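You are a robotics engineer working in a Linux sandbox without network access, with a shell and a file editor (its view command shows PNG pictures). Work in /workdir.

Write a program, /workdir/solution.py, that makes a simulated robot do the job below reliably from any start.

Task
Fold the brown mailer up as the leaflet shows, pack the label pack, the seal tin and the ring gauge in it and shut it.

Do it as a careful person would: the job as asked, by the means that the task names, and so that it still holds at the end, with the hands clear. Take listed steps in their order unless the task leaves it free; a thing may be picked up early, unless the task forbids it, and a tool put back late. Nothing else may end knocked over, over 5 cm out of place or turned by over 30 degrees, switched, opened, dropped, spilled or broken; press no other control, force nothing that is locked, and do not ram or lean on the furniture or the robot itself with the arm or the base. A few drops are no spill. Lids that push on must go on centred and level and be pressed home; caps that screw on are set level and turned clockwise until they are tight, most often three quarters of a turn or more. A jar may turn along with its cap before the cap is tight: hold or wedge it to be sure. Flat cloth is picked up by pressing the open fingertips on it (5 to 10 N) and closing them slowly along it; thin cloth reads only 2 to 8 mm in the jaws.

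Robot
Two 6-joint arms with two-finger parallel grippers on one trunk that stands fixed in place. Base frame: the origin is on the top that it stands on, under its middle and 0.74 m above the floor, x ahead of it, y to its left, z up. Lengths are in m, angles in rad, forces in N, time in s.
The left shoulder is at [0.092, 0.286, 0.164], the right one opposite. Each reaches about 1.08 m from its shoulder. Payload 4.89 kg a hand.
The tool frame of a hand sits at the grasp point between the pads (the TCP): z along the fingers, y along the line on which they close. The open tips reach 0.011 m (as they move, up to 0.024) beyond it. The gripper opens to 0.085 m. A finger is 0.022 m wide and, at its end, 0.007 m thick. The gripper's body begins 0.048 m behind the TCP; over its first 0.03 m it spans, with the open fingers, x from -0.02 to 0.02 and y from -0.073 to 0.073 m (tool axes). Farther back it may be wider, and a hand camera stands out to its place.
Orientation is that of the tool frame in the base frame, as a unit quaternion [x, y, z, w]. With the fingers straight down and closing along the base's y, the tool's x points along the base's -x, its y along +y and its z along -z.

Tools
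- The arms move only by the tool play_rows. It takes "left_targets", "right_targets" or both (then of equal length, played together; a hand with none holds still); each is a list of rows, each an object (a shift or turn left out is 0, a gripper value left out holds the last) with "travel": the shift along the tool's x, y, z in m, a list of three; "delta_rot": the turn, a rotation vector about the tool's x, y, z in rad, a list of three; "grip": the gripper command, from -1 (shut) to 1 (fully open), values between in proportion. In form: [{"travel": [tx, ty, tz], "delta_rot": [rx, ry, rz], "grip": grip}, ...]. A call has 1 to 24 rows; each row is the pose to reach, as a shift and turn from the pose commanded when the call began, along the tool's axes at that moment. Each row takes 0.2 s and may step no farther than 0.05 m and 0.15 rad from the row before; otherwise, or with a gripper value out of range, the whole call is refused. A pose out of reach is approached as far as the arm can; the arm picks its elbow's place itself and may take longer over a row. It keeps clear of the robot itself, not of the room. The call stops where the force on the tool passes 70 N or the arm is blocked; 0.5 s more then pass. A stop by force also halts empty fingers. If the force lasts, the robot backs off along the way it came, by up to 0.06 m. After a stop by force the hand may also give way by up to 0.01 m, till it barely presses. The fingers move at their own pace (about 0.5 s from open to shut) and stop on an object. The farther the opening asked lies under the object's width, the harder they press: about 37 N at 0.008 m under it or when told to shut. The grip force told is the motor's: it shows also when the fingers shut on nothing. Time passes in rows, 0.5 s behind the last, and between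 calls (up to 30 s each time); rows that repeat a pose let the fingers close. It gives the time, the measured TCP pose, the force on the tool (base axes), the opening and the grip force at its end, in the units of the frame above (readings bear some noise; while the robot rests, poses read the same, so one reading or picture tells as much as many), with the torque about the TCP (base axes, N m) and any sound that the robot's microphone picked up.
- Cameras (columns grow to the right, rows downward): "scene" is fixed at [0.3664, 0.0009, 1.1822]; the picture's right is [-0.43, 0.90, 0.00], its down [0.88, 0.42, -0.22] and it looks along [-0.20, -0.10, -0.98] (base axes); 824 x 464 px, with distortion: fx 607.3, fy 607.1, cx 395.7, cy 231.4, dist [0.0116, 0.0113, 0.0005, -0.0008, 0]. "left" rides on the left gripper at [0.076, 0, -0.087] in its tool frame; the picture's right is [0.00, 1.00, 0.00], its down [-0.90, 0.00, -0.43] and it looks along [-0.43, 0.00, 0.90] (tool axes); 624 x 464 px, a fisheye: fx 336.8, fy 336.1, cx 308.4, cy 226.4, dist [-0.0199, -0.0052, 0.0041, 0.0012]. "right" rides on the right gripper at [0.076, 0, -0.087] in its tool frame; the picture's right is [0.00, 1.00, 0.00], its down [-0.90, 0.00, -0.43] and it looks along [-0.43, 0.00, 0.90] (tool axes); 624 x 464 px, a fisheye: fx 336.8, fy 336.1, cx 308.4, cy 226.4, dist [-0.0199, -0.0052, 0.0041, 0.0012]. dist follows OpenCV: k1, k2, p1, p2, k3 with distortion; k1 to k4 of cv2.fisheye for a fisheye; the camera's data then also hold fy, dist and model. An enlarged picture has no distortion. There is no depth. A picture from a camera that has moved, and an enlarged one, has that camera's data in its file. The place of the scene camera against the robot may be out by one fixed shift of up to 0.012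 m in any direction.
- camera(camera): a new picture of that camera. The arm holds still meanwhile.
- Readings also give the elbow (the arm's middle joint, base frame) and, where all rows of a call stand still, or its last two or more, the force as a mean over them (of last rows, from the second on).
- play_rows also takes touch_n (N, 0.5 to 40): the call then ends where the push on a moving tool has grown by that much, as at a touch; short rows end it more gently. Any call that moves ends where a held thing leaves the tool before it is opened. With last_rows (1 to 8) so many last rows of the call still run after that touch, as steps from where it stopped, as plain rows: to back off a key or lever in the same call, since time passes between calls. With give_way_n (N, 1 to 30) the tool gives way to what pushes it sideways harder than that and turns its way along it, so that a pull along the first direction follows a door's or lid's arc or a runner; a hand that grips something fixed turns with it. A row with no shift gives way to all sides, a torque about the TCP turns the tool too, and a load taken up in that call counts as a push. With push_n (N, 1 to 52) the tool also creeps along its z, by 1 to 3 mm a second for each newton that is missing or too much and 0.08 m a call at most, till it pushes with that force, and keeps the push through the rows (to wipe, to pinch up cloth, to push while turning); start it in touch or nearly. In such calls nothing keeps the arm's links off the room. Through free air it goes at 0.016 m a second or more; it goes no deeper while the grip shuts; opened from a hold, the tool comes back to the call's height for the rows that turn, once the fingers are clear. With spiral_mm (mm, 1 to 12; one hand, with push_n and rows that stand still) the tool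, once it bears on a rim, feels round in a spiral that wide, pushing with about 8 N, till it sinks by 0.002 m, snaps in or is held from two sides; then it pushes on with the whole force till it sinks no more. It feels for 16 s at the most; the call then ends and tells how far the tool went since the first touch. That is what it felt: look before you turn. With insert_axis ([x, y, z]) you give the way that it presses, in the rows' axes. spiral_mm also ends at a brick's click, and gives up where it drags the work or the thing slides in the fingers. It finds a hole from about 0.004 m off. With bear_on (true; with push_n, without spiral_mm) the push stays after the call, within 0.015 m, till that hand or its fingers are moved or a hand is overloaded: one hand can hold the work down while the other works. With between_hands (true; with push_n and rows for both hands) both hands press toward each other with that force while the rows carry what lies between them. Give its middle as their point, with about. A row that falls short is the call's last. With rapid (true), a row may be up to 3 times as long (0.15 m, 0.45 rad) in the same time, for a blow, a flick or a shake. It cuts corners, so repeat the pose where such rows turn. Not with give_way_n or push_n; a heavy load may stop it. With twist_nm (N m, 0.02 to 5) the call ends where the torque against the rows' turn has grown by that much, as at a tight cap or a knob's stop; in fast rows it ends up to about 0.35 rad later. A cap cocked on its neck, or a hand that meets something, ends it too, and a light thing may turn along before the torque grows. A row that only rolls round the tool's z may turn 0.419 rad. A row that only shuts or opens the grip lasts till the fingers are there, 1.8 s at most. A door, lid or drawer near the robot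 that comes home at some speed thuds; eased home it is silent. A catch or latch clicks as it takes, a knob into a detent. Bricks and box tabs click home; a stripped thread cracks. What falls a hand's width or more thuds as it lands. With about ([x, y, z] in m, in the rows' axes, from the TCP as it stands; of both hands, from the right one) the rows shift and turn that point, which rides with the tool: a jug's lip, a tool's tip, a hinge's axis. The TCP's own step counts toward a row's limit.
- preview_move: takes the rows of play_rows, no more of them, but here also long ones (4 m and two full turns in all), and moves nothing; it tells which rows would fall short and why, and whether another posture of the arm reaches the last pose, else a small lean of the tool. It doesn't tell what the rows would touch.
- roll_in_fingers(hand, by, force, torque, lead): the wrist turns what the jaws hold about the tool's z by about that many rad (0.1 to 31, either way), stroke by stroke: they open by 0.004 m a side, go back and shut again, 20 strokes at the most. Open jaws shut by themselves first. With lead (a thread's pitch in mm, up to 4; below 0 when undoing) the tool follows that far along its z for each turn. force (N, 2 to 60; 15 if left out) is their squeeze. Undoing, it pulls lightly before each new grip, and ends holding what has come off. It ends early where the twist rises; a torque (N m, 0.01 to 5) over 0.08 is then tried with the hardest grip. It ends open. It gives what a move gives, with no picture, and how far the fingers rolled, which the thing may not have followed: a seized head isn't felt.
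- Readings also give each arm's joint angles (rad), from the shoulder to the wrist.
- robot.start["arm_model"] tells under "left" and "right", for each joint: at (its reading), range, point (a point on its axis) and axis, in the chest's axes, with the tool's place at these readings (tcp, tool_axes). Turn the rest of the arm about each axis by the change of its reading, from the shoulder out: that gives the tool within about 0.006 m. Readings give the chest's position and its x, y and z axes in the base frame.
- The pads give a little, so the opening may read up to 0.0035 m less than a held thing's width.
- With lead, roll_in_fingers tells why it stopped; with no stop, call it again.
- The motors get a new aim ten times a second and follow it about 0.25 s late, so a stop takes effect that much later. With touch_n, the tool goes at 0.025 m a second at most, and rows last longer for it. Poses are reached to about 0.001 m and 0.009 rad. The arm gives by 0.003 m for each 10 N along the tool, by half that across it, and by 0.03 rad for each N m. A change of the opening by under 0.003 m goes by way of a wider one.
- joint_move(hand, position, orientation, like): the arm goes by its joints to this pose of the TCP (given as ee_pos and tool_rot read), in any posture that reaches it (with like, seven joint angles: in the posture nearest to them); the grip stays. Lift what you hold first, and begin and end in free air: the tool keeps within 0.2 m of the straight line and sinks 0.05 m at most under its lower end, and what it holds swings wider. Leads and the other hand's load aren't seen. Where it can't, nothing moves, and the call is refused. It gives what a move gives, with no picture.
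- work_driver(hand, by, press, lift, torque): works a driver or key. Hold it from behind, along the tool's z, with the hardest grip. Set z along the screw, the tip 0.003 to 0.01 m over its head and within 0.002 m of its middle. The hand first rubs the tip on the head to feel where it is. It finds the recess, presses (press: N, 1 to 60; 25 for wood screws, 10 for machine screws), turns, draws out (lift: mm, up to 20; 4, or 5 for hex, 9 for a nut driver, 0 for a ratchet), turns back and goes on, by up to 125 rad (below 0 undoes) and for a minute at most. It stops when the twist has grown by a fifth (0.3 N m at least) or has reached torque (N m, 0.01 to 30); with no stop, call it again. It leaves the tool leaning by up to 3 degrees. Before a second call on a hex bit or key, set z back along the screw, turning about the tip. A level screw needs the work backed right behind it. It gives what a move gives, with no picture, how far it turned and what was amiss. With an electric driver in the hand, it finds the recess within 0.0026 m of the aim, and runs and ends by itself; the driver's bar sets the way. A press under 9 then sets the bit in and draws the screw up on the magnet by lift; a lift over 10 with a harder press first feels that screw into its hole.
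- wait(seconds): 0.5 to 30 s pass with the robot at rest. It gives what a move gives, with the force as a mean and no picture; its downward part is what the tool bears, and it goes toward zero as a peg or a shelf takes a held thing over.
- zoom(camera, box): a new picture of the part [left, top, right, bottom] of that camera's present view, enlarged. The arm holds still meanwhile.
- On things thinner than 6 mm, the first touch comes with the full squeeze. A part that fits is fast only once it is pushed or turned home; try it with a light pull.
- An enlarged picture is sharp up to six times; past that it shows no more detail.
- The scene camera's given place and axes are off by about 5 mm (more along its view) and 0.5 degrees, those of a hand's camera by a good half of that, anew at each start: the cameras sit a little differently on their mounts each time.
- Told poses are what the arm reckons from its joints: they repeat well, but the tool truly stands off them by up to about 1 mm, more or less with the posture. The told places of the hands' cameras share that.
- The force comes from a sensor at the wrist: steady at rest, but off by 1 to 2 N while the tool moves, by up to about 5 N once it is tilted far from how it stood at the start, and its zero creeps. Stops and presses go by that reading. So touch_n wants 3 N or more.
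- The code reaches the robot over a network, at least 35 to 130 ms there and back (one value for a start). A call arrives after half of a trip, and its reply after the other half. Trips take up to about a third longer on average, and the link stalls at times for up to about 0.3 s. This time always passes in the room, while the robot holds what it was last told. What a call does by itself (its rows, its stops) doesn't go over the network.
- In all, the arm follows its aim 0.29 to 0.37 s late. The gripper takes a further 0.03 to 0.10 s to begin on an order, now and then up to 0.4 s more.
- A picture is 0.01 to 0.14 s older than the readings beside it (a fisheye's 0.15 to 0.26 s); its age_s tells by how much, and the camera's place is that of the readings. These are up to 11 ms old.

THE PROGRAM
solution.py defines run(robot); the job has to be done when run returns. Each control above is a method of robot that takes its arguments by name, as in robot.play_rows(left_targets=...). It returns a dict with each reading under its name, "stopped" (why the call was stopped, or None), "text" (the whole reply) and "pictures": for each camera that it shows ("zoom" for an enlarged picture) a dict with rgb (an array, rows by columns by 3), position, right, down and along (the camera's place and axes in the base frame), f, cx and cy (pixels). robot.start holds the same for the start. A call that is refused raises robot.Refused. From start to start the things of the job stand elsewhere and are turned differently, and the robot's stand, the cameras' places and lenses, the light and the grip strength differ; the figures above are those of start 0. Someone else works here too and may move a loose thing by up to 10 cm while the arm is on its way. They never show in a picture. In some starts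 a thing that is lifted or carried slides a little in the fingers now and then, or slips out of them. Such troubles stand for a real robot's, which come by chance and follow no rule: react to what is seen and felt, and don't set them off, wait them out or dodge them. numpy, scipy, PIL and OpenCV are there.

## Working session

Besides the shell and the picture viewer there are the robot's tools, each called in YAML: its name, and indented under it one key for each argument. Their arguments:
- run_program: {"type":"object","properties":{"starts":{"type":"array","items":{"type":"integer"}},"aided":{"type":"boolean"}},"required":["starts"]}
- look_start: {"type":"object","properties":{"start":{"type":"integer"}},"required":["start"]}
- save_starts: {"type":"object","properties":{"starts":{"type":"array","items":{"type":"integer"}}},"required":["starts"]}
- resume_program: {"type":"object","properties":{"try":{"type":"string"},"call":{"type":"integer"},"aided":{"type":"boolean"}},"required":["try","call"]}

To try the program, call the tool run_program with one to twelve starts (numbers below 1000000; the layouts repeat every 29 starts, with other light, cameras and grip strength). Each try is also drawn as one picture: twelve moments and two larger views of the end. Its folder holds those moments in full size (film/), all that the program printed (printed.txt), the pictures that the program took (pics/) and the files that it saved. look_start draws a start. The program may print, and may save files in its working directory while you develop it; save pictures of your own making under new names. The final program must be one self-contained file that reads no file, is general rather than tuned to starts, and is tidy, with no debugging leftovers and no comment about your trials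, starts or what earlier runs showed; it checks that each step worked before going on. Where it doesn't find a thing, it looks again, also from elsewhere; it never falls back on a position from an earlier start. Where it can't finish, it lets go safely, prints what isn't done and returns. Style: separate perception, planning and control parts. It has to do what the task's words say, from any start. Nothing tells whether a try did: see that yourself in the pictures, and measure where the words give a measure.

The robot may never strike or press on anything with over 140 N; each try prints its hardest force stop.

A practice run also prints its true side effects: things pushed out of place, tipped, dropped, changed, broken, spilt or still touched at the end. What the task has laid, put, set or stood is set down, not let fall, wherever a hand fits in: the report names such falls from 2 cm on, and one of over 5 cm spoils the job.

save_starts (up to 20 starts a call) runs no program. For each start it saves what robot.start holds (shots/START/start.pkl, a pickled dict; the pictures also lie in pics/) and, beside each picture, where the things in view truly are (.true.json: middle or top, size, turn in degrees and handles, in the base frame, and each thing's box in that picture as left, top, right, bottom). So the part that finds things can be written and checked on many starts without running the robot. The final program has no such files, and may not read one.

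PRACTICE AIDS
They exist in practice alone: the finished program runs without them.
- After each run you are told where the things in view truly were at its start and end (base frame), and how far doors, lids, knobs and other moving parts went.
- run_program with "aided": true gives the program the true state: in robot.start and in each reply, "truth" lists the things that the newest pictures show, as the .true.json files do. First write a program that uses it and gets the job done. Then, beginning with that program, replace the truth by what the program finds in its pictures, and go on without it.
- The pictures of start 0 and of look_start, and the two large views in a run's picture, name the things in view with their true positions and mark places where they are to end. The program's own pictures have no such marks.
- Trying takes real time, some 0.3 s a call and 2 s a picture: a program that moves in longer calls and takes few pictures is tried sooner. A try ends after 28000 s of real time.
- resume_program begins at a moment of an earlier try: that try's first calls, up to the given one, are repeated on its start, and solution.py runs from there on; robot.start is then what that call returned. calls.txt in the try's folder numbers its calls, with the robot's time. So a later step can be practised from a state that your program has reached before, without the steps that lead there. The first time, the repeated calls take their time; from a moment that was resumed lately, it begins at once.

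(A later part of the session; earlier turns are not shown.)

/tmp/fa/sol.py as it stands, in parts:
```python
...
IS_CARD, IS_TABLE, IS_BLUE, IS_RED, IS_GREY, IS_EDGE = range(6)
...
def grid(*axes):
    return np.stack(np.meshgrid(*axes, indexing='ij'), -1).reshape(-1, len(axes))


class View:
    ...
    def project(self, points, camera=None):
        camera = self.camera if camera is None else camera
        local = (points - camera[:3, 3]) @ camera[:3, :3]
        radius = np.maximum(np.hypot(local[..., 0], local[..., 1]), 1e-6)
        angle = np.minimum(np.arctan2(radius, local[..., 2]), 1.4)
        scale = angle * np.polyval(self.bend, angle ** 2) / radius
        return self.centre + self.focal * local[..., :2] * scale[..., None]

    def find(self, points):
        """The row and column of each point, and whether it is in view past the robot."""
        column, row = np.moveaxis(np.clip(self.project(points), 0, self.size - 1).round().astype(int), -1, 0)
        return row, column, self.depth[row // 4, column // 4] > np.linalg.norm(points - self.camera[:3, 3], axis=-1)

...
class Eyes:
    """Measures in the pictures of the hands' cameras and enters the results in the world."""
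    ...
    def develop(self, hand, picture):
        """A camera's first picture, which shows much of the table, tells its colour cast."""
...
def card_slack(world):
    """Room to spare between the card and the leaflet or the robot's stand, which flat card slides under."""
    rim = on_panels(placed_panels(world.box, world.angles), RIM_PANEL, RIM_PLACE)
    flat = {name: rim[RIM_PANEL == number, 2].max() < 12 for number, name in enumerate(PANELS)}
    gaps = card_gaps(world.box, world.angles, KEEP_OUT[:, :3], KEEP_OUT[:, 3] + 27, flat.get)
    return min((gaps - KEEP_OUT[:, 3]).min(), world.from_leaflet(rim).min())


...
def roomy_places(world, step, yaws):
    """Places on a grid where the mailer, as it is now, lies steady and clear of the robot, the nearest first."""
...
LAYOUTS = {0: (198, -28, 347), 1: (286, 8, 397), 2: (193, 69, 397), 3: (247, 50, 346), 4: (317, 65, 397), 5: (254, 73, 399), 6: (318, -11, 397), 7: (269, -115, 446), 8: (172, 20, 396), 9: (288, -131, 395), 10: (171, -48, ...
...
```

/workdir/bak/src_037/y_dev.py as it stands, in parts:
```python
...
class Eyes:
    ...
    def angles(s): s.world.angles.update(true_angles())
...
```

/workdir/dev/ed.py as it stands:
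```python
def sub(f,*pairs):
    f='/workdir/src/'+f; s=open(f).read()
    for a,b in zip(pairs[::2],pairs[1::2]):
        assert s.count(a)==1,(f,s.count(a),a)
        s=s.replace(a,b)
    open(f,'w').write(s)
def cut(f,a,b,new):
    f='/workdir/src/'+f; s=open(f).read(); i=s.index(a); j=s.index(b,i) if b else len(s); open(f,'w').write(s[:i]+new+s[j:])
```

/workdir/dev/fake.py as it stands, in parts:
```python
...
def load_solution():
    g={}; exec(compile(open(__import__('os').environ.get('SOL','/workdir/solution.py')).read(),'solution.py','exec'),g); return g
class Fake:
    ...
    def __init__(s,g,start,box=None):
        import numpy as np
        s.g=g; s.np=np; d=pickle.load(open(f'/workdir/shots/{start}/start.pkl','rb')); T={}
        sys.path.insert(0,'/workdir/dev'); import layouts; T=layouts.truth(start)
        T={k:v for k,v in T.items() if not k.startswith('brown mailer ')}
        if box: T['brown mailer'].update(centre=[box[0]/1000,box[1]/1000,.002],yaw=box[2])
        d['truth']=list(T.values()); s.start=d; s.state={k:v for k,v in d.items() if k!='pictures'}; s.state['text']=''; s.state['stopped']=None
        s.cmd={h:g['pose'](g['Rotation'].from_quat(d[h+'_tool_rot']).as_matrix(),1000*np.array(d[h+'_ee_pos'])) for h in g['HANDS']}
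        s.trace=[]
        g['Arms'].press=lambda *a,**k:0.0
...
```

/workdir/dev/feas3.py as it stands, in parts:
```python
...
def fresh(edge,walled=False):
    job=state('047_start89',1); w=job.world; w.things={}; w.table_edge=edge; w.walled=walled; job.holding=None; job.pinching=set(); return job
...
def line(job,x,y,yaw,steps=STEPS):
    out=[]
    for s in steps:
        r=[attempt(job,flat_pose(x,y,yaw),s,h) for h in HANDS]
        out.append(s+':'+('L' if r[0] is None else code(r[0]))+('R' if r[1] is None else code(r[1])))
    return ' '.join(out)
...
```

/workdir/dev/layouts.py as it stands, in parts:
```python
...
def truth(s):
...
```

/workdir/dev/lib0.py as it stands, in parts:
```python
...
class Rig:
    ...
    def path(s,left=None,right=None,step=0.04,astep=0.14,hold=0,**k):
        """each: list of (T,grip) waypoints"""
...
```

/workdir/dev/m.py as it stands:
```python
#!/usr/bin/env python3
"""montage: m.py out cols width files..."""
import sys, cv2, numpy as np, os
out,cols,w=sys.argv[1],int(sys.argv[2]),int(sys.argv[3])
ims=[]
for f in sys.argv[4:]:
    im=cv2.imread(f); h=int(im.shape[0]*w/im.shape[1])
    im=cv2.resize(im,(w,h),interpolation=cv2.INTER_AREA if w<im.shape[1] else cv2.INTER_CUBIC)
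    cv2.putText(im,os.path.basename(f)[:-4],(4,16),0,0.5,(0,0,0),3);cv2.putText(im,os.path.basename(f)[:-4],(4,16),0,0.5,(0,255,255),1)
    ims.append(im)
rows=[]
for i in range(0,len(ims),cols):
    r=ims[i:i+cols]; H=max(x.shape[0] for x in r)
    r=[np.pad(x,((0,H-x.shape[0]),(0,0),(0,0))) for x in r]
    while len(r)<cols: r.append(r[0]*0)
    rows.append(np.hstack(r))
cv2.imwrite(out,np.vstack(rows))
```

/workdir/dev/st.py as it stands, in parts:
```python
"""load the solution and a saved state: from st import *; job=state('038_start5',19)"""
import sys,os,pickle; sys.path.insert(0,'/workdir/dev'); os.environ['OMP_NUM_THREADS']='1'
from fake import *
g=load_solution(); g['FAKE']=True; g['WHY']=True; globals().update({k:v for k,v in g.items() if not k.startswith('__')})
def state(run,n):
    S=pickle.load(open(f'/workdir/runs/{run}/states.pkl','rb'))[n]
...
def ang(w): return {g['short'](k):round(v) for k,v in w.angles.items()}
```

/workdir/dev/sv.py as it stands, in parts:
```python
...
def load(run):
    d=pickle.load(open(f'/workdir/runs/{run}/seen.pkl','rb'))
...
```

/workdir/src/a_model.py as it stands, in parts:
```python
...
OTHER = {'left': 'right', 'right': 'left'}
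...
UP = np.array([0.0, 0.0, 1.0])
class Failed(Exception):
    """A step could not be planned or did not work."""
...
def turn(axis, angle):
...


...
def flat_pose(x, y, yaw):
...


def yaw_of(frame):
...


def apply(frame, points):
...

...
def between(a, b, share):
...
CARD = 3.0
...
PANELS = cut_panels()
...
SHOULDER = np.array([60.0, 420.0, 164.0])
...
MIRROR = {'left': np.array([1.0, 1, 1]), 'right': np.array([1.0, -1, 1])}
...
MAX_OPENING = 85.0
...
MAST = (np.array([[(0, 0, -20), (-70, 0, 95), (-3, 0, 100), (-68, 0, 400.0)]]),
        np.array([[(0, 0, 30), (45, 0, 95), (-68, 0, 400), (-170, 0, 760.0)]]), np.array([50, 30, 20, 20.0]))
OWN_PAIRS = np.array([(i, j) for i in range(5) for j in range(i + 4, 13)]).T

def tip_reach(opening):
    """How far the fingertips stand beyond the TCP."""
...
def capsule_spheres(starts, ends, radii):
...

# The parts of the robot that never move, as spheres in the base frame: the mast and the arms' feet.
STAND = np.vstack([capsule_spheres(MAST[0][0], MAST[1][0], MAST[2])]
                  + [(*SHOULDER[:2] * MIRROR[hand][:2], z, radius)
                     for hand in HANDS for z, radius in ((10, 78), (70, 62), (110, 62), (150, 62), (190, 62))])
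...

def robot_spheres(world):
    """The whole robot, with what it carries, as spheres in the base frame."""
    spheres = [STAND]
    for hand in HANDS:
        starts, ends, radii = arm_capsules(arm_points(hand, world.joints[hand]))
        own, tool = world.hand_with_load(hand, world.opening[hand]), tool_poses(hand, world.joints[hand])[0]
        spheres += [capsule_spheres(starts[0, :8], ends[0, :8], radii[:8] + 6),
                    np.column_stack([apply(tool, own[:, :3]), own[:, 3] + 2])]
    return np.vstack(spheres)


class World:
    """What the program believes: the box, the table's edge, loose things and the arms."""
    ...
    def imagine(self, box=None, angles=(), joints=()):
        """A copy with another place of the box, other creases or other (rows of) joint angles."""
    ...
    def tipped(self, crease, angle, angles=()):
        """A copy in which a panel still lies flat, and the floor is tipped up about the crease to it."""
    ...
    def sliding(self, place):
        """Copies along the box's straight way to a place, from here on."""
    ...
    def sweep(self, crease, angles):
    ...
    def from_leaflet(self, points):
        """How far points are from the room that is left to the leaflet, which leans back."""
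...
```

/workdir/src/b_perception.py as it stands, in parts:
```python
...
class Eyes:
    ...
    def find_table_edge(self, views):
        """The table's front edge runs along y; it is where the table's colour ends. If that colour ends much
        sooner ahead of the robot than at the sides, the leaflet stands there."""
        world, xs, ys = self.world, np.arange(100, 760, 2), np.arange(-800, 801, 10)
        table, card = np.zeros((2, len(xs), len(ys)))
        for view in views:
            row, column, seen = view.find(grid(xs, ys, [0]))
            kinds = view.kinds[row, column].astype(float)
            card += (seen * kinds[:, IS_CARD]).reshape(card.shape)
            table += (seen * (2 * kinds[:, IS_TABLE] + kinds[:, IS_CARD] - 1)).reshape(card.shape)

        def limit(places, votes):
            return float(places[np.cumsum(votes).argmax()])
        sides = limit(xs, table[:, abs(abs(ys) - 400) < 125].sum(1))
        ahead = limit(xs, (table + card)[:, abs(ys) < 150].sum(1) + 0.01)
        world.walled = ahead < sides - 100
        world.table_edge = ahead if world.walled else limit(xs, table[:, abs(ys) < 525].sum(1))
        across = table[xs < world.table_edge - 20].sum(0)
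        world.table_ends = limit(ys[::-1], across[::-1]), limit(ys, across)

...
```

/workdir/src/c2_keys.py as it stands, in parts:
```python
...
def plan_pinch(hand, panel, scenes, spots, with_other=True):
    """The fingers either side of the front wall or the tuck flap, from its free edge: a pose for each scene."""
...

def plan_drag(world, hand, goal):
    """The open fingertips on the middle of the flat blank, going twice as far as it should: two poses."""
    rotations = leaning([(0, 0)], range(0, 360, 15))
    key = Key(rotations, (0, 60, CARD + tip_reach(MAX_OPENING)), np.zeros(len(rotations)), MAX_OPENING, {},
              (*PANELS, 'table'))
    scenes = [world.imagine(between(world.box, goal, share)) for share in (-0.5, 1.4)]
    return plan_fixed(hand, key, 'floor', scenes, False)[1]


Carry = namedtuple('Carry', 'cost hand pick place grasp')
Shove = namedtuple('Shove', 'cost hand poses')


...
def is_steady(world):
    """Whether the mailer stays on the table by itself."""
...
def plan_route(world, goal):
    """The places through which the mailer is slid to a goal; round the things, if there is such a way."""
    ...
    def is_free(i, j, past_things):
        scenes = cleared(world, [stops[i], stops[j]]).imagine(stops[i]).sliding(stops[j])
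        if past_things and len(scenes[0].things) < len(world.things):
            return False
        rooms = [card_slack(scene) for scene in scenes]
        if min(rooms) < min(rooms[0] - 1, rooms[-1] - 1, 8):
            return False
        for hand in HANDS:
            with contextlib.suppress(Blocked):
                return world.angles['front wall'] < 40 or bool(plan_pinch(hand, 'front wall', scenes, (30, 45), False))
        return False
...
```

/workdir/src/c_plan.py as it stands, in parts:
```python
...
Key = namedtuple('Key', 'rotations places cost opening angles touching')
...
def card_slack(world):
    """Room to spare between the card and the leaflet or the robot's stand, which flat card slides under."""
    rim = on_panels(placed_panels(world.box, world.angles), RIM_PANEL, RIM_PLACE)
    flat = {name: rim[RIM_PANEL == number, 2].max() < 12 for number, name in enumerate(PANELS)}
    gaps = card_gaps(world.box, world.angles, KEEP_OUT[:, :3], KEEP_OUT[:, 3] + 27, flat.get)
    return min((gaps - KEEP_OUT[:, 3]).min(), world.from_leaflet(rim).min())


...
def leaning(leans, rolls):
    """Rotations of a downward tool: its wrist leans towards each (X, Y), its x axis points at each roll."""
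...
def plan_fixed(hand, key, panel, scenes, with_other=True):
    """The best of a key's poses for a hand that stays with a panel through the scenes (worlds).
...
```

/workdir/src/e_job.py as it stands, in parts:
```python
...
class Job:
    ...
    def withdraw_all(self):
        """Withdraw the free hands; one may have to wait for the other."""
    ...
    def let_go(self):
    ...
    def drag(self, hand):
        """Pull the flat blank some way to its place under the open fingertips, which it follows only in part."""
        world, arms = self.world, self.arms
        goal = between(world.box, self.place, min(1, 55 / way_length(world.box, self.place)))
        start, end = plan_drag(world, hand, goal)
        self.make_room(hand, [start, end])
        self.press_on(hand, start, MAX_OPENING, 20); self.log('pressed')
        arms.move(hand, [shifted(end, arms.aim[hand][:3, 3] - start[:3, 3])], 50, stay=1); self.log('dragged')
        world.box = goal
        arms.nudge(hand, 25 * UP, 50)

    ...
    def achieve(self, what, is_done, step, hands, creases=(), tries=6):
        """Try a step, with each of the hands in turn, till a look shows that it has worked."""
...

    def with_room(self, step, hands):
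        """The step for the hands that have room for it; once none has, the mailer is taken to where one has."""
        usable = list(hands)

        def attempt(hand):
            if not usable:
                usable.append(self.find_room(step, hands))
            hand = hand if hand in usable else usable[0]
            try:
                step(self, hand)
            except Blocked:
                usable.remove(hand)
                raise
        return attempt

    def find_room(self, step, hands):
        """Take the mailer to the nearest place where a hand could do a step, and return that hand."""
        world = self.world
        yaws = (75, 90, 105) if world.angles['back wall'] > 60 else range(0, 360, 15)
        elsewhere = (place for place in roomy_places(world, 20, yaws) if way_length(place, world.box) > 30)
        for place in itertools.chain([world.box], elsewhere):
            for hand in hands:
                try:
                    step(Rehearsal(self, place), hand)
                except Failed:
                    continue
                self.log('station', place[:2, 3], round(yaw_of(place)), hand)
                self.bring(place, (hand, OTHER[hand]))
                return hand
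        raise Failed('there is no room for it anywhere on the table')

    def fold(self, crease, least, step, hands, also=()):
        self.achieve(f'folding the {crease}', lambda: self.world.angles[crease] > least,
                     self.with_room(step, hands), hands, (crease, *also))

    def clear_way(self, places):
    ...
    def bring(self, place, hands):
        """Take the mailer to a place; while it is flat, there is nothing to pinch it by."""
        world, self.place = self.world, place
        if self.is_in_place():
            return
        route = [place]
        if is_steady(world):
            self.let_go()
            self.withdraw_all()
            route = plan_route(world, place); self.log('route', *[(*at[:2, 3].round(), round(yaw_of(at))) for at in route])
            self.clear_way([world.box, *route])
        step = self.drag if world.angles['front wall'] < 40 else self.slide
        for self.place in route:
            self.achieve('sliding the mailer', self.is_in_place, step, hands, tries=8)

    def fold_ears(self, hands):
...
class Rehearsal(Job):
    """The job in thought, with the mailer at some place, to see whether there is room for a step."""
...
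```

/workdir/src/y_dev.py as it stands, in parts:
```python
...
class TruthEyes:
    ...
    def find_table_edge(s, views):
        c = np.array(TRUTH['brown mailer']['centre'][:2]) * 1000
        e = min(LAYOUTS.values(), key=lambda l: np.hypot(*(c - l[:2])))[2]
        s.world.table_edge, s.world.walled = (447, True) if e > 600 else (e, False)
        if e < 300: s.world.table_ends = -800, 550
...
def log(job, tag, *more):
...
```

```bash
cd /workdir; grep -v '^ *$' runs/052_start14/printed.txt | cut -c1-170 | head -48; echo; grep -E 'edge |station|route|:' runs/052_start20/printed.txt | cut -c1-200 | head -14;  grep find_table runs/052_start4[39]/printed.txt; cat /tmp/fa_all.txt; ls runs/052_start14/pics | head -5; python3 dev/m.py view/s14.png 4 480 $(ls runs/052_start14/pics/*.png | grep -v scene | head -8)
```

```text
  see find_table_edge 494 False (-640.0, 740.0)
  see find_mailer [ 0.6 -3.5] 0.0 0.75 cpu 3
  see calibrate [ 0.5 -0.8] -0.1 0.96
  see find_things lp [3.  0.5 0. ] -1 st [ 4.4 -0.7  0. ]  rg [-3.2 -0.1  0. ]  cpu 13
28 50s places [370.  20.] F [4,-4,-2] [2,-1,0] 
== 0 moving the ring gauge aside 28
  see locate rg [0. 0. 0.] 
33 74s grip right 52.4 F [4,-3,-3] [0,0,0] 
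40 86s felt F [4,-4,-2] [0,-1,3] 
  see locate rg [ 0.8 -0.6  0. ] 
  see track [ 0.4 -0.7] -0.1 0.97
49 100s after F [4,-3,-2] [2,-1,-1] 
== 1 folding the front wall 49
folding the front wall: the card has no room
  see track [ 0.4 -0.7] -0.1 0.96 fw 0/0
folding the front wall: the card has no room
  see track [ 0.4 -0.6] -0.1 0.97 fw 0/0
57 106s station [190.  80.] -90 left F [4,-3,-2] [2,-1,0] 
57 106s route (np.float64(190.0), np.float64(80.0), -90) F [4,-3,-2] [2,-1,0] 
== 2 sliding the mailer 57
61 120s pressed F [-3,-4,21] [2,-1,-1] 
  # 62 play_rows stopped in row 7 (left hand): the force on the tool passed its limit at 70 N (the readings are from after the stop); the commanded pose is now the measur
sliding the mailer: the left hand was stopped: stopped in row 7 (left hand): the force on the tool passed its limit at 70 N (the readings are from after the stop); the co
  see track [ 0.3 -0.9] -0.2 0.95
74 142s pressed F [4,-3,-3] [5,-3,20] 
75 144s dragged F [4,-4,-3] [4,-6,13]  box [-17  23   2] -1 0
  # 76 play_rows stopped in row 3 (right hand): the held thing left the tool; the commanded pose is now the measured one
  see track [ 0.2 -0.5] -0.2 0.96
83 155s after F [3,-4,-2] [2,0,0] 
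  see track [-0.5 -1.3] -0.4 0.96
93 175s table -0.1 F [-1,1,4] [6,-7,30] 
96 180s edge 7.5 F [-1,-13,2] [4,-1,29]  box [-1  4  2] 0 0
97 182s start F [-2,-9,0] [4,0,28] fw=28 box [-1  4  2] 0 0
98 183s drop F [0,1,1] [4,0,28] fw=8 box [-1  4  2] 0 0
100 186s edge 8.3 F [0,-12,2] [3,0,28]  box [-1  4  2] 0 0
101 189s lifted F [0,-6,3] [3,0,28] fw=54 box [-1  4  2] 0 0
  see track [ 0.2 -0.9] -0.1 0.96 fw 61/62
110 210s after F [4,-3,-2] [2,0,-1] fw=62
== 3 folding the back wall 110
117 236s slid F [-1,-1,0] [0,1,0] 
125 261s tipped 3.2 F [2,5,27] [0,-2,-1] fw=42 bw=65 box [ 0 33 53] 0 65
129 270s down F [-1,0,0] [0,1,2] fw=61 bw=32
  see track [-0.4  0.7] 0.0 0.93 bw 28/28 fw 61/61
139 287s after F [-1,9,29] [-2,1,-1] bw=28
== 4 folding the back wall 139
153 330s over F [-1,7,28] [0,1,7] bw=142 lbe=-13 rbe=-13 box [ 0 -2  2] 0 0
  see track [0.1 0.1] -0.1 0.93 bw 83/83
158 342s after F [-1,6,28] [-2,1,-1] bw=83 lbe=-1 rbe=-1

  see find_table_edge 248 False (-800.0, 490.0)
41 89s edge 4.1 F [1,-14,0] [-7,3,26]  box [ 2 -1  2] 0 0
44 93s edge 4.1 F [2,-11,1] [-5,4,26]  box [ 2 -1  2] 0 0
folding the back wall: the card has no room
folding the back wall: the card has no room
61 120s station [ 183. -100.] -165 left F [-2,-1,1] [0,1,-1] 
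61 120s route (np.float64(183.0), np.float64(-160.0), 150) (np.float64(183.0), np.float64(-100.0), -165) F [-2,-1,1] [0,1,-1] 
125 281s route (np.float64(223.0), np.float64(-160.0), 120) (np.float64(223.0), np.float64(0.0), 90) F [0,1,1] [0,1,0]  box [-1 -2  2] 0 0
BRIEF 3:ftbwx3 last 7 folding the front wall
runs/052_start43/printed.txt:  see find_table_edge 494 False (-640.0, 740.0)
runs/052_start49/printed.txt:  see find_table_edge 250 False (-800.0, 490.0)
000_left.json
000_left.png
000_right.json
000_right.png
000_scene.json
```

View /workdir/view/s14.png

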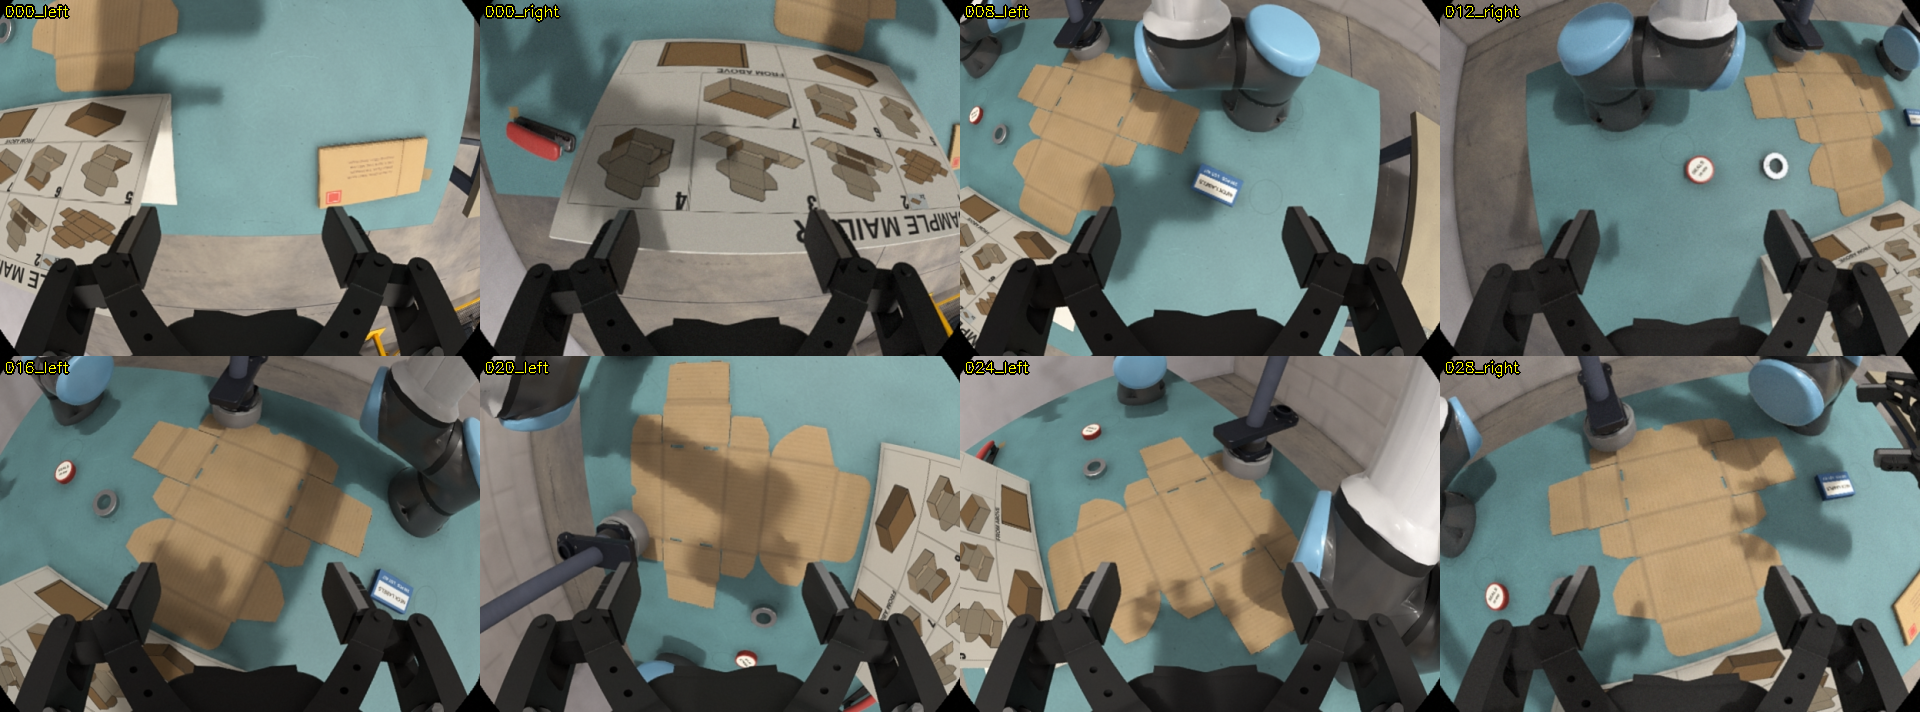

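```bash
cd /workdir; cat > /tmp/v.py <<'E'
from st import *
for run in ('052_start14','052_start43'):
    d=pickle.load(open(f'/workdir/runs/{run}/seen.pkl','rb'))
    last=None
    for v in d['views']:
        b=v['box']; s=(round(b[0,3]),round(b[1,3]),round(yaw_of(b)))
        if s!=last: print(run,v['call'],round(v['time']),s); last=s
E
dev/P /tmp/v.py; grep -E '# (6|7)[0-9]|pressed|dragged' runs/052_start43/printed.txt | cut -c1-200; sed -n 58,78p runs/052_start14/calls.txt | cut -c1-160; python3 dev/m.py view/s14.png 3 600 $(ls runs/052_start14/pics/0{5[0-9],6[0-9],7[0-9],8[0-9]}_left.png 2>/dev/null | tail -3); cat /tmp/fa_all.txt; ls /tmp/fa -t | head -3
```

```text
052_start14 7 9 (146, 78, -96)
052_start14 68 132 (169, 73, -93)
052_start14 81 153 (192, 89, -94)
052_start14 108 209 (195, 90, -94)
052_start14 139 287 (370, 19, 90)
052_start14 158 342 (371, 19, 90)
052_start43 7 9 (146, 78, -96)
052_start43 68 127 (159, 77, -94)
052_start43 80 148 (188, 90, -94)
052_start43 105 200 (190, 91, -94)
052_start43 134 275 (370, 19, 90)
052_start43 152 328 (371, 19, 90)
61 116s pressed F [-3,-4,19] [-2,1,1] 
  # 62 play_rows stopped in row 4 (left hand): the force on the tool passed its limit at 70 N (the readings are from after the stop); the commanded pose is now the measured one
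74 137s pressed F [1,-2,0] [2,-2,17] 
75 140s dragged F [1,-2,0] [3,-7,12]  box [-15  28   2] 0 0
58 115.5 s play_rows
59 116.7 s play_rows
60 118.7 s play_rows
61 120.2 s play_rows
62 122.2 s play_rows
63 123.3 s play_rows
64 125.1 s play_rows
65 129.3 s play_rows
66 130.8 s play_rows
67 131.8 s wait
68 131.9 s camera
69 133.1 s wait
70 133.2 s camera
71 137.3 s play_rows
72 138.5 s play_rows
73 140.4 s play_rows
74 142.0 s play_rows
75 144.0 s play_rows
76 145.2 s play_rows
77 146.4 s play_rows
78 150.7 s play_rows
9.txt
7.txt
4.txt
```

View /workdir/view/s14.png

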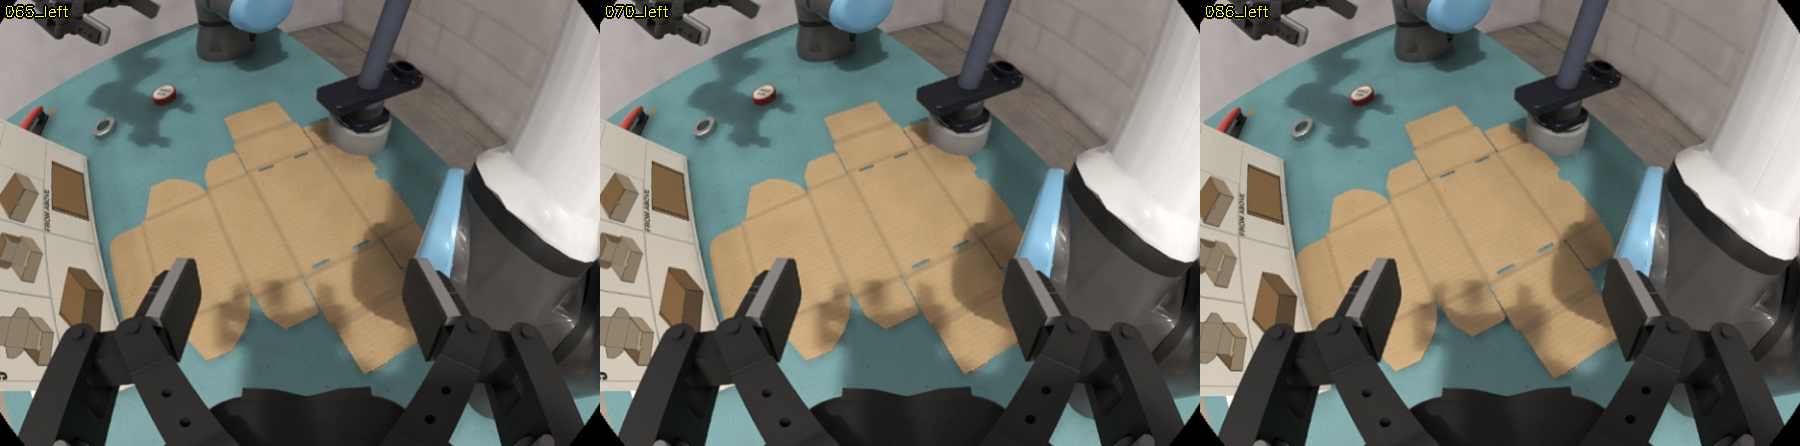

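```bash
cd /workdir; cat > /tmp/v.py <<'E'
from fake import *
import glob
g=load_solution(); globals().update({k:v for k,v in g.items() if not k.startswith('__')})
def views(run,n):
    d=pickle.load(open(f'{run}/seen.pkl','rb')); w=World(); e=Eyes(None,None,w); out=[]
    for v in d['views'][:n]:
        p=dict(v['picture']); p['rgb']=cv2.imdecode(p['png'],1); w.joints,w.opening=v['belief']['joints'],v['belief']['opening']; o=e.develop(v['hand'],p); o.rgb=p['rgb']; out.append(o)
    return e,out
for run in ['runs/052_start14','runs/052_start43','runs/052_start20']+sorted(glob.glob('runs/047*')):
    e,V=views(run,2); xs,ys=np.arange(100,760,2),np.arange(-800,801,10); table,card=np.zeros((2,len(xs),len(ys)))
    for view in V:
        row,column,seen=view.find(grid(xs,ys,[0])); kinds=view.kinds[row,column].astype(float)
        card+=(seen*kinds[:,IS_CARD]).reshape(card.shape); table+=(seen*(2*kinds[:,IS_TABLE]+kinds[:,IS_CARD]-1)).reshape(card.shape)
    lim=lambda v: xs[np.cumsum(v).argmax()]
    print(run[-8:],'sides',lim(table[:,abs(abs(ys)-400)<125].sum(1)),'ahead',lim((table+card)[:,abs(ys)<150].sum(1)+.01),'all',lim(table[:,abs(ys)<525].sum(1)))
e,V=views('runs/052_start14',8); ims=[]
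for o in (V[0],V[1],V[3]):
    P=grid(np.arange(700,100,-1.),np.arange(400,-400,-1.),[0]); px=o.project(P).reshape(600,800,2).astype(np.float32); im=cv2.remap(o.rgb,px,None,1)[:,:,::-1].copy()
    for x in (447,480): cv2.line(im,(0,700-x),(800,700-x),(0,0,255),1)
    ims.append(im[100:450])
cv2.imwrite('view/r14.png',np.vstack(ims))
E
dev/P /tmp/v.py; cat /tmp/fa_all.txt
```

```text
_start14 sides 536 ahead 436 all 494
_start43 sides 536 ahead 442 all 494
_start20 sides 248 ahead 248 all 248
start103 sides 446 ahead 448 all 446
start106 sides 398 ahead 398 all 398
start110 sides 446 ahead 448 all 448
start111 sides 348 ahead 346 all 346
start113 sides 442 ahead 442 all 442
start115 sides 398 ahead 396 all 396
_start88 sides 400 ahead 402 all 398
_start89 sides 396 ahead 398 all 396
_start91 sides 396 ahead 430 all 394
_start94 sides 446 ahead 446 all 446
_start96 sides 396 ahead 400 all 398
_start97 sides 350 ahead 350 all 350
```

View /workdir/view/r14.png

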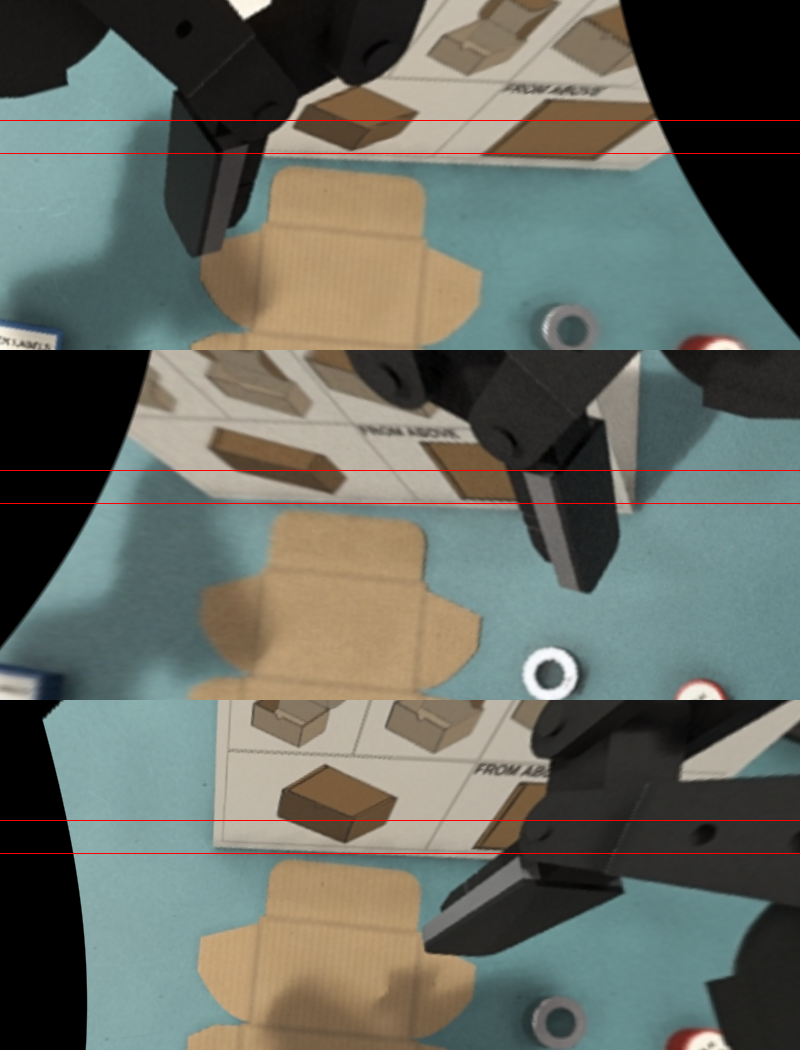

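```bash
cd /workdir; python3 - <<'E'
import sys; sys.path.insert(0,'/workdir/dev')
from ed import *
sub('b_perception.py','ahead < sides - 100','ahead < sides - 45')
sub('c_plan.py','world.from_leaflet(rim).min())','(world.from_leaflet(rim) + 60 * (rim[:, 2] < 12)).min())',
"the leaflet or the robot's stand, which flat card slides under.","the robot's stand or the leaflet. Flat card slides under both.")
cut('c2_keys.py','def plan_drag','Carry = named','''def plan_drag(world, hand, goal):
    """The open fingertips on the flat blank's floor, going about twice as far as it should: two poses.
    They are drawn across the line on which they close, since along it they give and may wedge."""
    rotations, way = leaning([(0, 0)], range(0, 360, 10)), apply(np.linalg.inv(world.box), goal[:3, 3])
    rotations = rotations[abs(rotations[:, :, 1] @ way) <= 0.2 * np.linalg.norm(way)]
    key = Key(rotations, (0, 0, CARD + tip_reach(MAX_OPENING)), np.zeros(len(rotations)), MAX_OPENING, {},
              (*PANELS, 'table'))
    scenes = [world.imagine(between(world.box, goal, share)) for share in (-0.4, 1.4)]
    return plan_fixed(hand, key, 'floor', scenes, False)[1]


''')
sub('e_job.py','''        yaws = (75, 90, 105) if world.angles['back wall'] > 60 else range(0, 360, 15)
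''','''        if world.angles['front wall'] < 40:
            yaws = [yaw_of(world.box)]
        else:
            yaws = range(0, 360, 15) if world.angles['back wall'] < 60 else (75, 90, 105)
''','''        route = [place]
        if is_steady(world):
            self.let_go()
            self.withdraw_all()
            route = plan_route(world, place); self.log('route', *[(*at[:2, 3].round(), round(yaw_of(at))) for at in route])
            self.clear_way([world.box, *route])
        step = self.drag if world.angles['front wall'] < 40 else self.slide
        for self.place in route:
            self.achieve('sliding the mailer', self.is_in_place, step, hands, tries=8)
''','''        route, is_flat = [place], world.angles['front wall'] < 40
        if is_steady(world):
            self.let_go()
            self.withdraw_all()
            route = route if is_flat else plan_route(world, place); self.log('route', *[np.append(at[:2, 3], yaw_of(at)).round() for at in route])
            self.clear_way([world.box, *route])
        for self.place in route:
            self.achieve('sliding the mailer', self.is_in_place, self.drag if is_flat else self.slide, hands, tries=8)
''',"start[:3, 3])], 50, stay=1); self.log('dragged')","start[:3, 3])], 35, stay=1); self.log('dragged')","MAX_OPENING, 20); self.log('pressed')","MAX_OPENING, 16); self.log('pressed')")
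sub('c2_keys.py',"return world.angles['front wall'] < 40 or bool(plan_pinch(hand, 'front wall', scenes, (30, 45), False))","return bool(plan_pinch(hand, 'front wall', scenes, (30, 45), False))")
sub('y_dev.py','(447, True)','(440, True)')
E
dev/B; timeout 300 python3 -u dev/fake.py 14 2>&1 | cut -c1-120 | grep -v -E '^== .*(pack|wing|outer|ear)'; cat /tmp/fa_all.txt
```

```text
== 0 folding the front wall 20
folding the front wall: the card has no room
folding the front wall: the card has no room
station [190.  80.] -95 left
route [190.  80. -95.]
== 1 sliding the mailer 24
== 2 folding the back wall 52
folding the back wall: the card has no room
folding the back wall: the card has no room
station [210.  80.] -30 right
route [170. 120. -60.] [210.  80. -30.]
== 4 moving the ring gauge aside 70
== 5 sliding the mailer 86
== 6 sliding the mailer 99
== 7 folding the back wall 129
route [210.  80.  60.] [243.   0.  90.]
== 8 sliding the mailer 139
== 9 sliding the mailer 151
== 10 folding the front wall 161
folding the left back ear: the right hand finds no way
station [270. -20.] 90 right
route [270. -20.  90.]
== 12 sliding the mailer 175
== 25 folding the tuck flap 375
== 26 shutting the lid 394
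The mailer is folded, packed and shut.
BRIEF 1:ftfwx3 6:ftbwx3 12:ftlbex2 last 26 shutting the lid
MB 183 cpu 216.7 sim 929
```

```bash
cd /workdir; for i in $(seq 1 28); do pgrep -f "fake.py" >/dev/null || break; sleep 10; done; for s in 0 2 3 10 15 22 24 27 4 7 9 16 8 19 26 28 11; do echo "$s: $(grep -v -E '^(==|The mailer is)' /tmp/fa/$s.txt | uniq | tail -7 | cut -c1-130 | tr '\n' '|' | sed 's/Not done[^|]*//; s/last .. shutting the lid//')"; done
```

```text
0: folding the back wall: the card has no room|station [322.   0.] 60 left|route (np.float64(242.0), np.float64(-40.0), 60) (np.float64(322.0), np.float64(0.0), 60)|route (np.float64(322.0), np.float64(0.0), 90)|BRIEF 3:ftbwx3 |MB 168 cpu 69.4 sim 792|
2: folding the back wall: the card has no room|station [310. 140.] 90 right|route (np.float64(310.0), np.float64(140.0), 90)|route (np.float64(342.0), np.float64(0.0), 90)|BRIEF 4:ftbwx3 |MB 179 cpu 86.8 sim 824|
3: folding the back wall: the card has no room|station [321.   0.] 120 right|route (np.float64(321.0), np.float64(0.0), 120)|route (np.float64(321.0), np.float64(0.0), 90)|BRIEF 3:ftbwx3 |MB 181 cpu 80.1 sim 781|
10: folding the back wall: the right hand has no room at pose 1 of 15|folding the back wall: the left hand has no room at pose 1 of 15|station [282. -40.] 135 right|route (np.float64(282.0), np.float64(-40.0), 135)|route (np.float64(322.0), np.float64(0.0), 90)|BRIEF 3:ftbwx3 5:ftbwx3 |MB 179 cpu 118.0 sim 859|
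15: station [323. -60.] 105 right|folding the back wall: the right hand finds no way|station [323. -60.] 105 right|folding the back wall: the right hand finds no way|Giving up: folding the back wall did not work. |BRIEF 3:ftbwx3 4:ftbwx6 last 4 folding the back wall|MB 169 cpu 56.1 sim 175|
22: folding the back wall: the card has no room|station [ 303. -120.] 105 left|route (np.float64(303.0), np.float64(-120.0), 105)|route (np.float64(323.0), np.float64(-20.0), 90)|BRIEF 2:ftbwx3 14:ptlpx2 |MB 167 cpu 82.0 sim 819|
24: station [302. 160.] 90 right|folding the back wall: the left hand finds no way|station [302. 160.] 90 right|folding the back wall: the left hand finds no way|Giving up: folding the back wall did not work. |BRIEF 4:ftbwx3 5:ftbwx6 last 5 folding the back wall|MB 179 cpu 396.4 sim 198|
27: folding the back wall: the card has no room|station [302. -80.] 45 left|route (np.float64(302.0), np.float64(-80.0), 45)|route (np.float64(322.0), np.float64(0.0), 90)|BRIEF 3:ftbwx3 |MB 179 cpu 61.5 sim 801|
4: route (np.float64(330.0), np.float64(60.0), 75)|folding the back wall: the right hand has no room at pose 1 of 15|route (np.float64(342.0), np.float64(0.0), 90)|packing the label pack: the label pack is nowhere to be seen|Giving up: packing the label pack did not work. |BRIEF 2:ftbwx3 3:ftbwx2 14:ptlpx6 last 14 packing the label pack|MB 168 cpu 44.9 sim 777|
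7: BRIEF |MB 165 cpu 45.7 sim 732|
9: folding the back wall: the right hand finds no way|station [ 350. -140.] 105 left|route (np.float64(350.0), np.float64(-140.0), 105)|sliding the mailer: the right hand finds no way|route (np.float64(340.0), np.float64(0.0), 90)|BRIEF 3:ftbwx3 5:stmx2 5:ftbwx3 |MB 179 cpu 509.0 sim 865|
16: BRIEF |MB 179 cpu 40.4 sim 779|
8: folding the back wall: the right hand has no room at pose 1 of 15|folding the back wall: the left hand has no room at pose 1 of 15|station [290. -60.] 135 left|route (np.float64(290.0), np.float64(-60.0), 135)|route (np.float64(341.0), np.float64(0.0), 90)|BRIEF 4:ftbwx3 6:ftbwx3 |MB 179 cpu 110.6 sim 882|
19: 
26:   places [370.   0.] [370.   0.]|BRIEF 4:stmx0 14:stmx0 |MB 167 cpu 32.4 sim 749|
28:   places [353.   0.] [342.   0.]|BRIEF 3:stmx0 13:stmx0 |MB 168 cpu 29.3 sim 727|
11:   places [353.   0.] [342.   0.]|BRIEF 3:stmx0 13:stmx0 |MB 166 cpu 30.1 sim 719|
```

```bash
cd /workdir; pkill -f dev/FA; pkill xargs; pkill -f fake.py; python3 - <<'E'
import sys; sys.path.insert(0,'/workdir/dev')
from ed import *
cut('a_model.py','# The parts of the robot that never','def robot_spheres','''# Spheres in the base frame: the arms' feet; and all that raised card must keep out of, which is these,
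# the mast with its flat bracket, and the room through which the shoulders swing as the arms work on the mailer.
FEET = np.array([(*SHOULDER[:2] * MIRROR[hand][:2], z, 78 if z < 50 else 62)
                 for hand in HANDS for z in (10, 70, 110, 150, 190)])
KEEP_OUT = np.vstack([FEET, np.delete(MAST_SPHERES, np.flatnonzero(MAST_SPHERES[:, 3] == 30), 0),
                      [(x, y, 95, 10) for x in range(-80, 56, 15) for y in (-14, 0, 14)],
                      [(*(SHOULDER + turn(UP, pan) @ (138, 0, 0)) * MIRROR[hand], 62)
                       for hand in HANDS for pan in range(180, 251, 14)]])


''')
sub('a_model.py','np.delete(MAST_SPHERES, np.flatnonzero(MAST_SPHERES[:, 3] == 30), 0)','capsule_spheres(MAST[0][0, NO_BRACKET], MAST[1][0, NO_BRACKET], MAST[2][NO_BRACKET])',
'spheres = [STAND]','spheres = [FEET, capsule_spheres(MAST[0][0], MAST[1][0], MAST[2])]',
'OWN_PAIRS = np','NO_BRACKET = [0, 2, 3]\nOWN_PAIRS = np')
cut('e_job.py','    def with_room','    def fold(self','''    def with_room(self, step, hands):
        """The step for the hands that have room for it; once none has, the mailer is taken to where one has."""
        usable, tried = list(hands * 2)[:2], []

        def attempt(hand):
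            if not usable:
                tried.append(self.world.box)
                usable.append(self.find_room(step, hands, tried))
            hand = hand if hand in usable else usable[0]
            try:
                step(self, hand)
            except Blocked:
                usable.remove(hand)
                raise
        return attempt

    def find_room(self, step, hands, tried):
        """Take the mailer to the nearest new place where a hand could do a step, and return that hand."""
        world = self.world
        if world.angles['front wall'] < 40:
            yaws = [yaw_of(world.box)]
        else:
            yaws = range(0, 360, 15) if world.angles['back wall'] < 60 else (75, 90, 105)
        for place in roomy_places(world, 20, yaws):
            for hand in hands if min(way_length(place, other) for other in tried) > 30 else ():
                try:
                    step(Rehearsal(self, place), hand)
                except Failed:
                    continue
                self.log('station', place[:2, 3], round(yaw_of(place)), hand)
                self.bring(place, (hand, OTHER[hand]))
                return hand
        raise Failed('there is no room for it anywhere on the table')

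''')
E
dev/B; cat > /tmp/t.py <<'E'
from feas3 import *
w=fresh(347).world
for x,y in ((353,0),(353,20),(353,40),(350,0),(370,0)):
    b=w.imagine(flat_pose(x,y,90),{**dict.fromkeys(PANELS,0.0),'front wall':62})
    print(x,y,[round(card_slack(s),1) for s in b.sweep('back wall',np.linspace(8,146,24))[:7]])
for bw in (62,70,80):
    b=w.imagine(flat_pose(322,20,90),{**dict.fromkeys(PANELS,0.0),**up,'back wall':bw}); print(bw,[round(card_slack(b.tipped('right outer wall',a)),1) for a in (0,30,56)])
for n,(x,y,e) in LAYOUTS.items():
    import layouts; yaw=layouts.truth(n)['brown mailer']['yaw']; b=w.imagine(flat_pose(x,y,yaw),dict.fromkeys(PANELS,0.0))
    a=min(card_slack(s) for s in b.sweep('front wall',(15,30,45,60,90))); c=min(card_slack(s) for s in b.imagine(angles={'front wall':62}).sliding(flat_pose(353,0,90)))
    if min(a,c)<25: print(n,round(a),round(c))
E
dev/P /tmp/t.py
```

```text
353 0 [np.float64(11.0), np.float64(21.4), np.float64(11.5), np.float64(19.2), np.float64(93.5), np.float64(119.9), np.float64(159.7)]
353 20 [np.float64(11.0), np.float64(21.4), np.float64(11.5), np.float64(19.2), np.float64(93.5), np.float64(119.9), np.float64(141.2)]
353 40 [np.float64(11.0), np.float64(21.4), np.float64(11.5), np.float64(19.2), np.float64(93.5), np.float64(111.2), np.float64(122.9)]
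350 0 [np.float64(8.0), np.float64(18.7), np.float64(9.1), np.float64(16.4), np.float64(83.1), np.float64(117.0), np.float64(158.6)]
370 0 [np.float64(27.9), np.float64(35.0), np.float64(26.9), np.float64(35.5), np.float64(110.0), np.float64(146.3), np.float64(201.6)]
62 [np.float64(281.6), np.float64(138.7), np.float64(106.2)]
70 [np.float64(281.6), np.float64(145.8), np.float64(122.4)]
80 [np.float64(281.6), np.float64(158.7), np.float64(146.6)]
14 -33 -11
20 6 12
```

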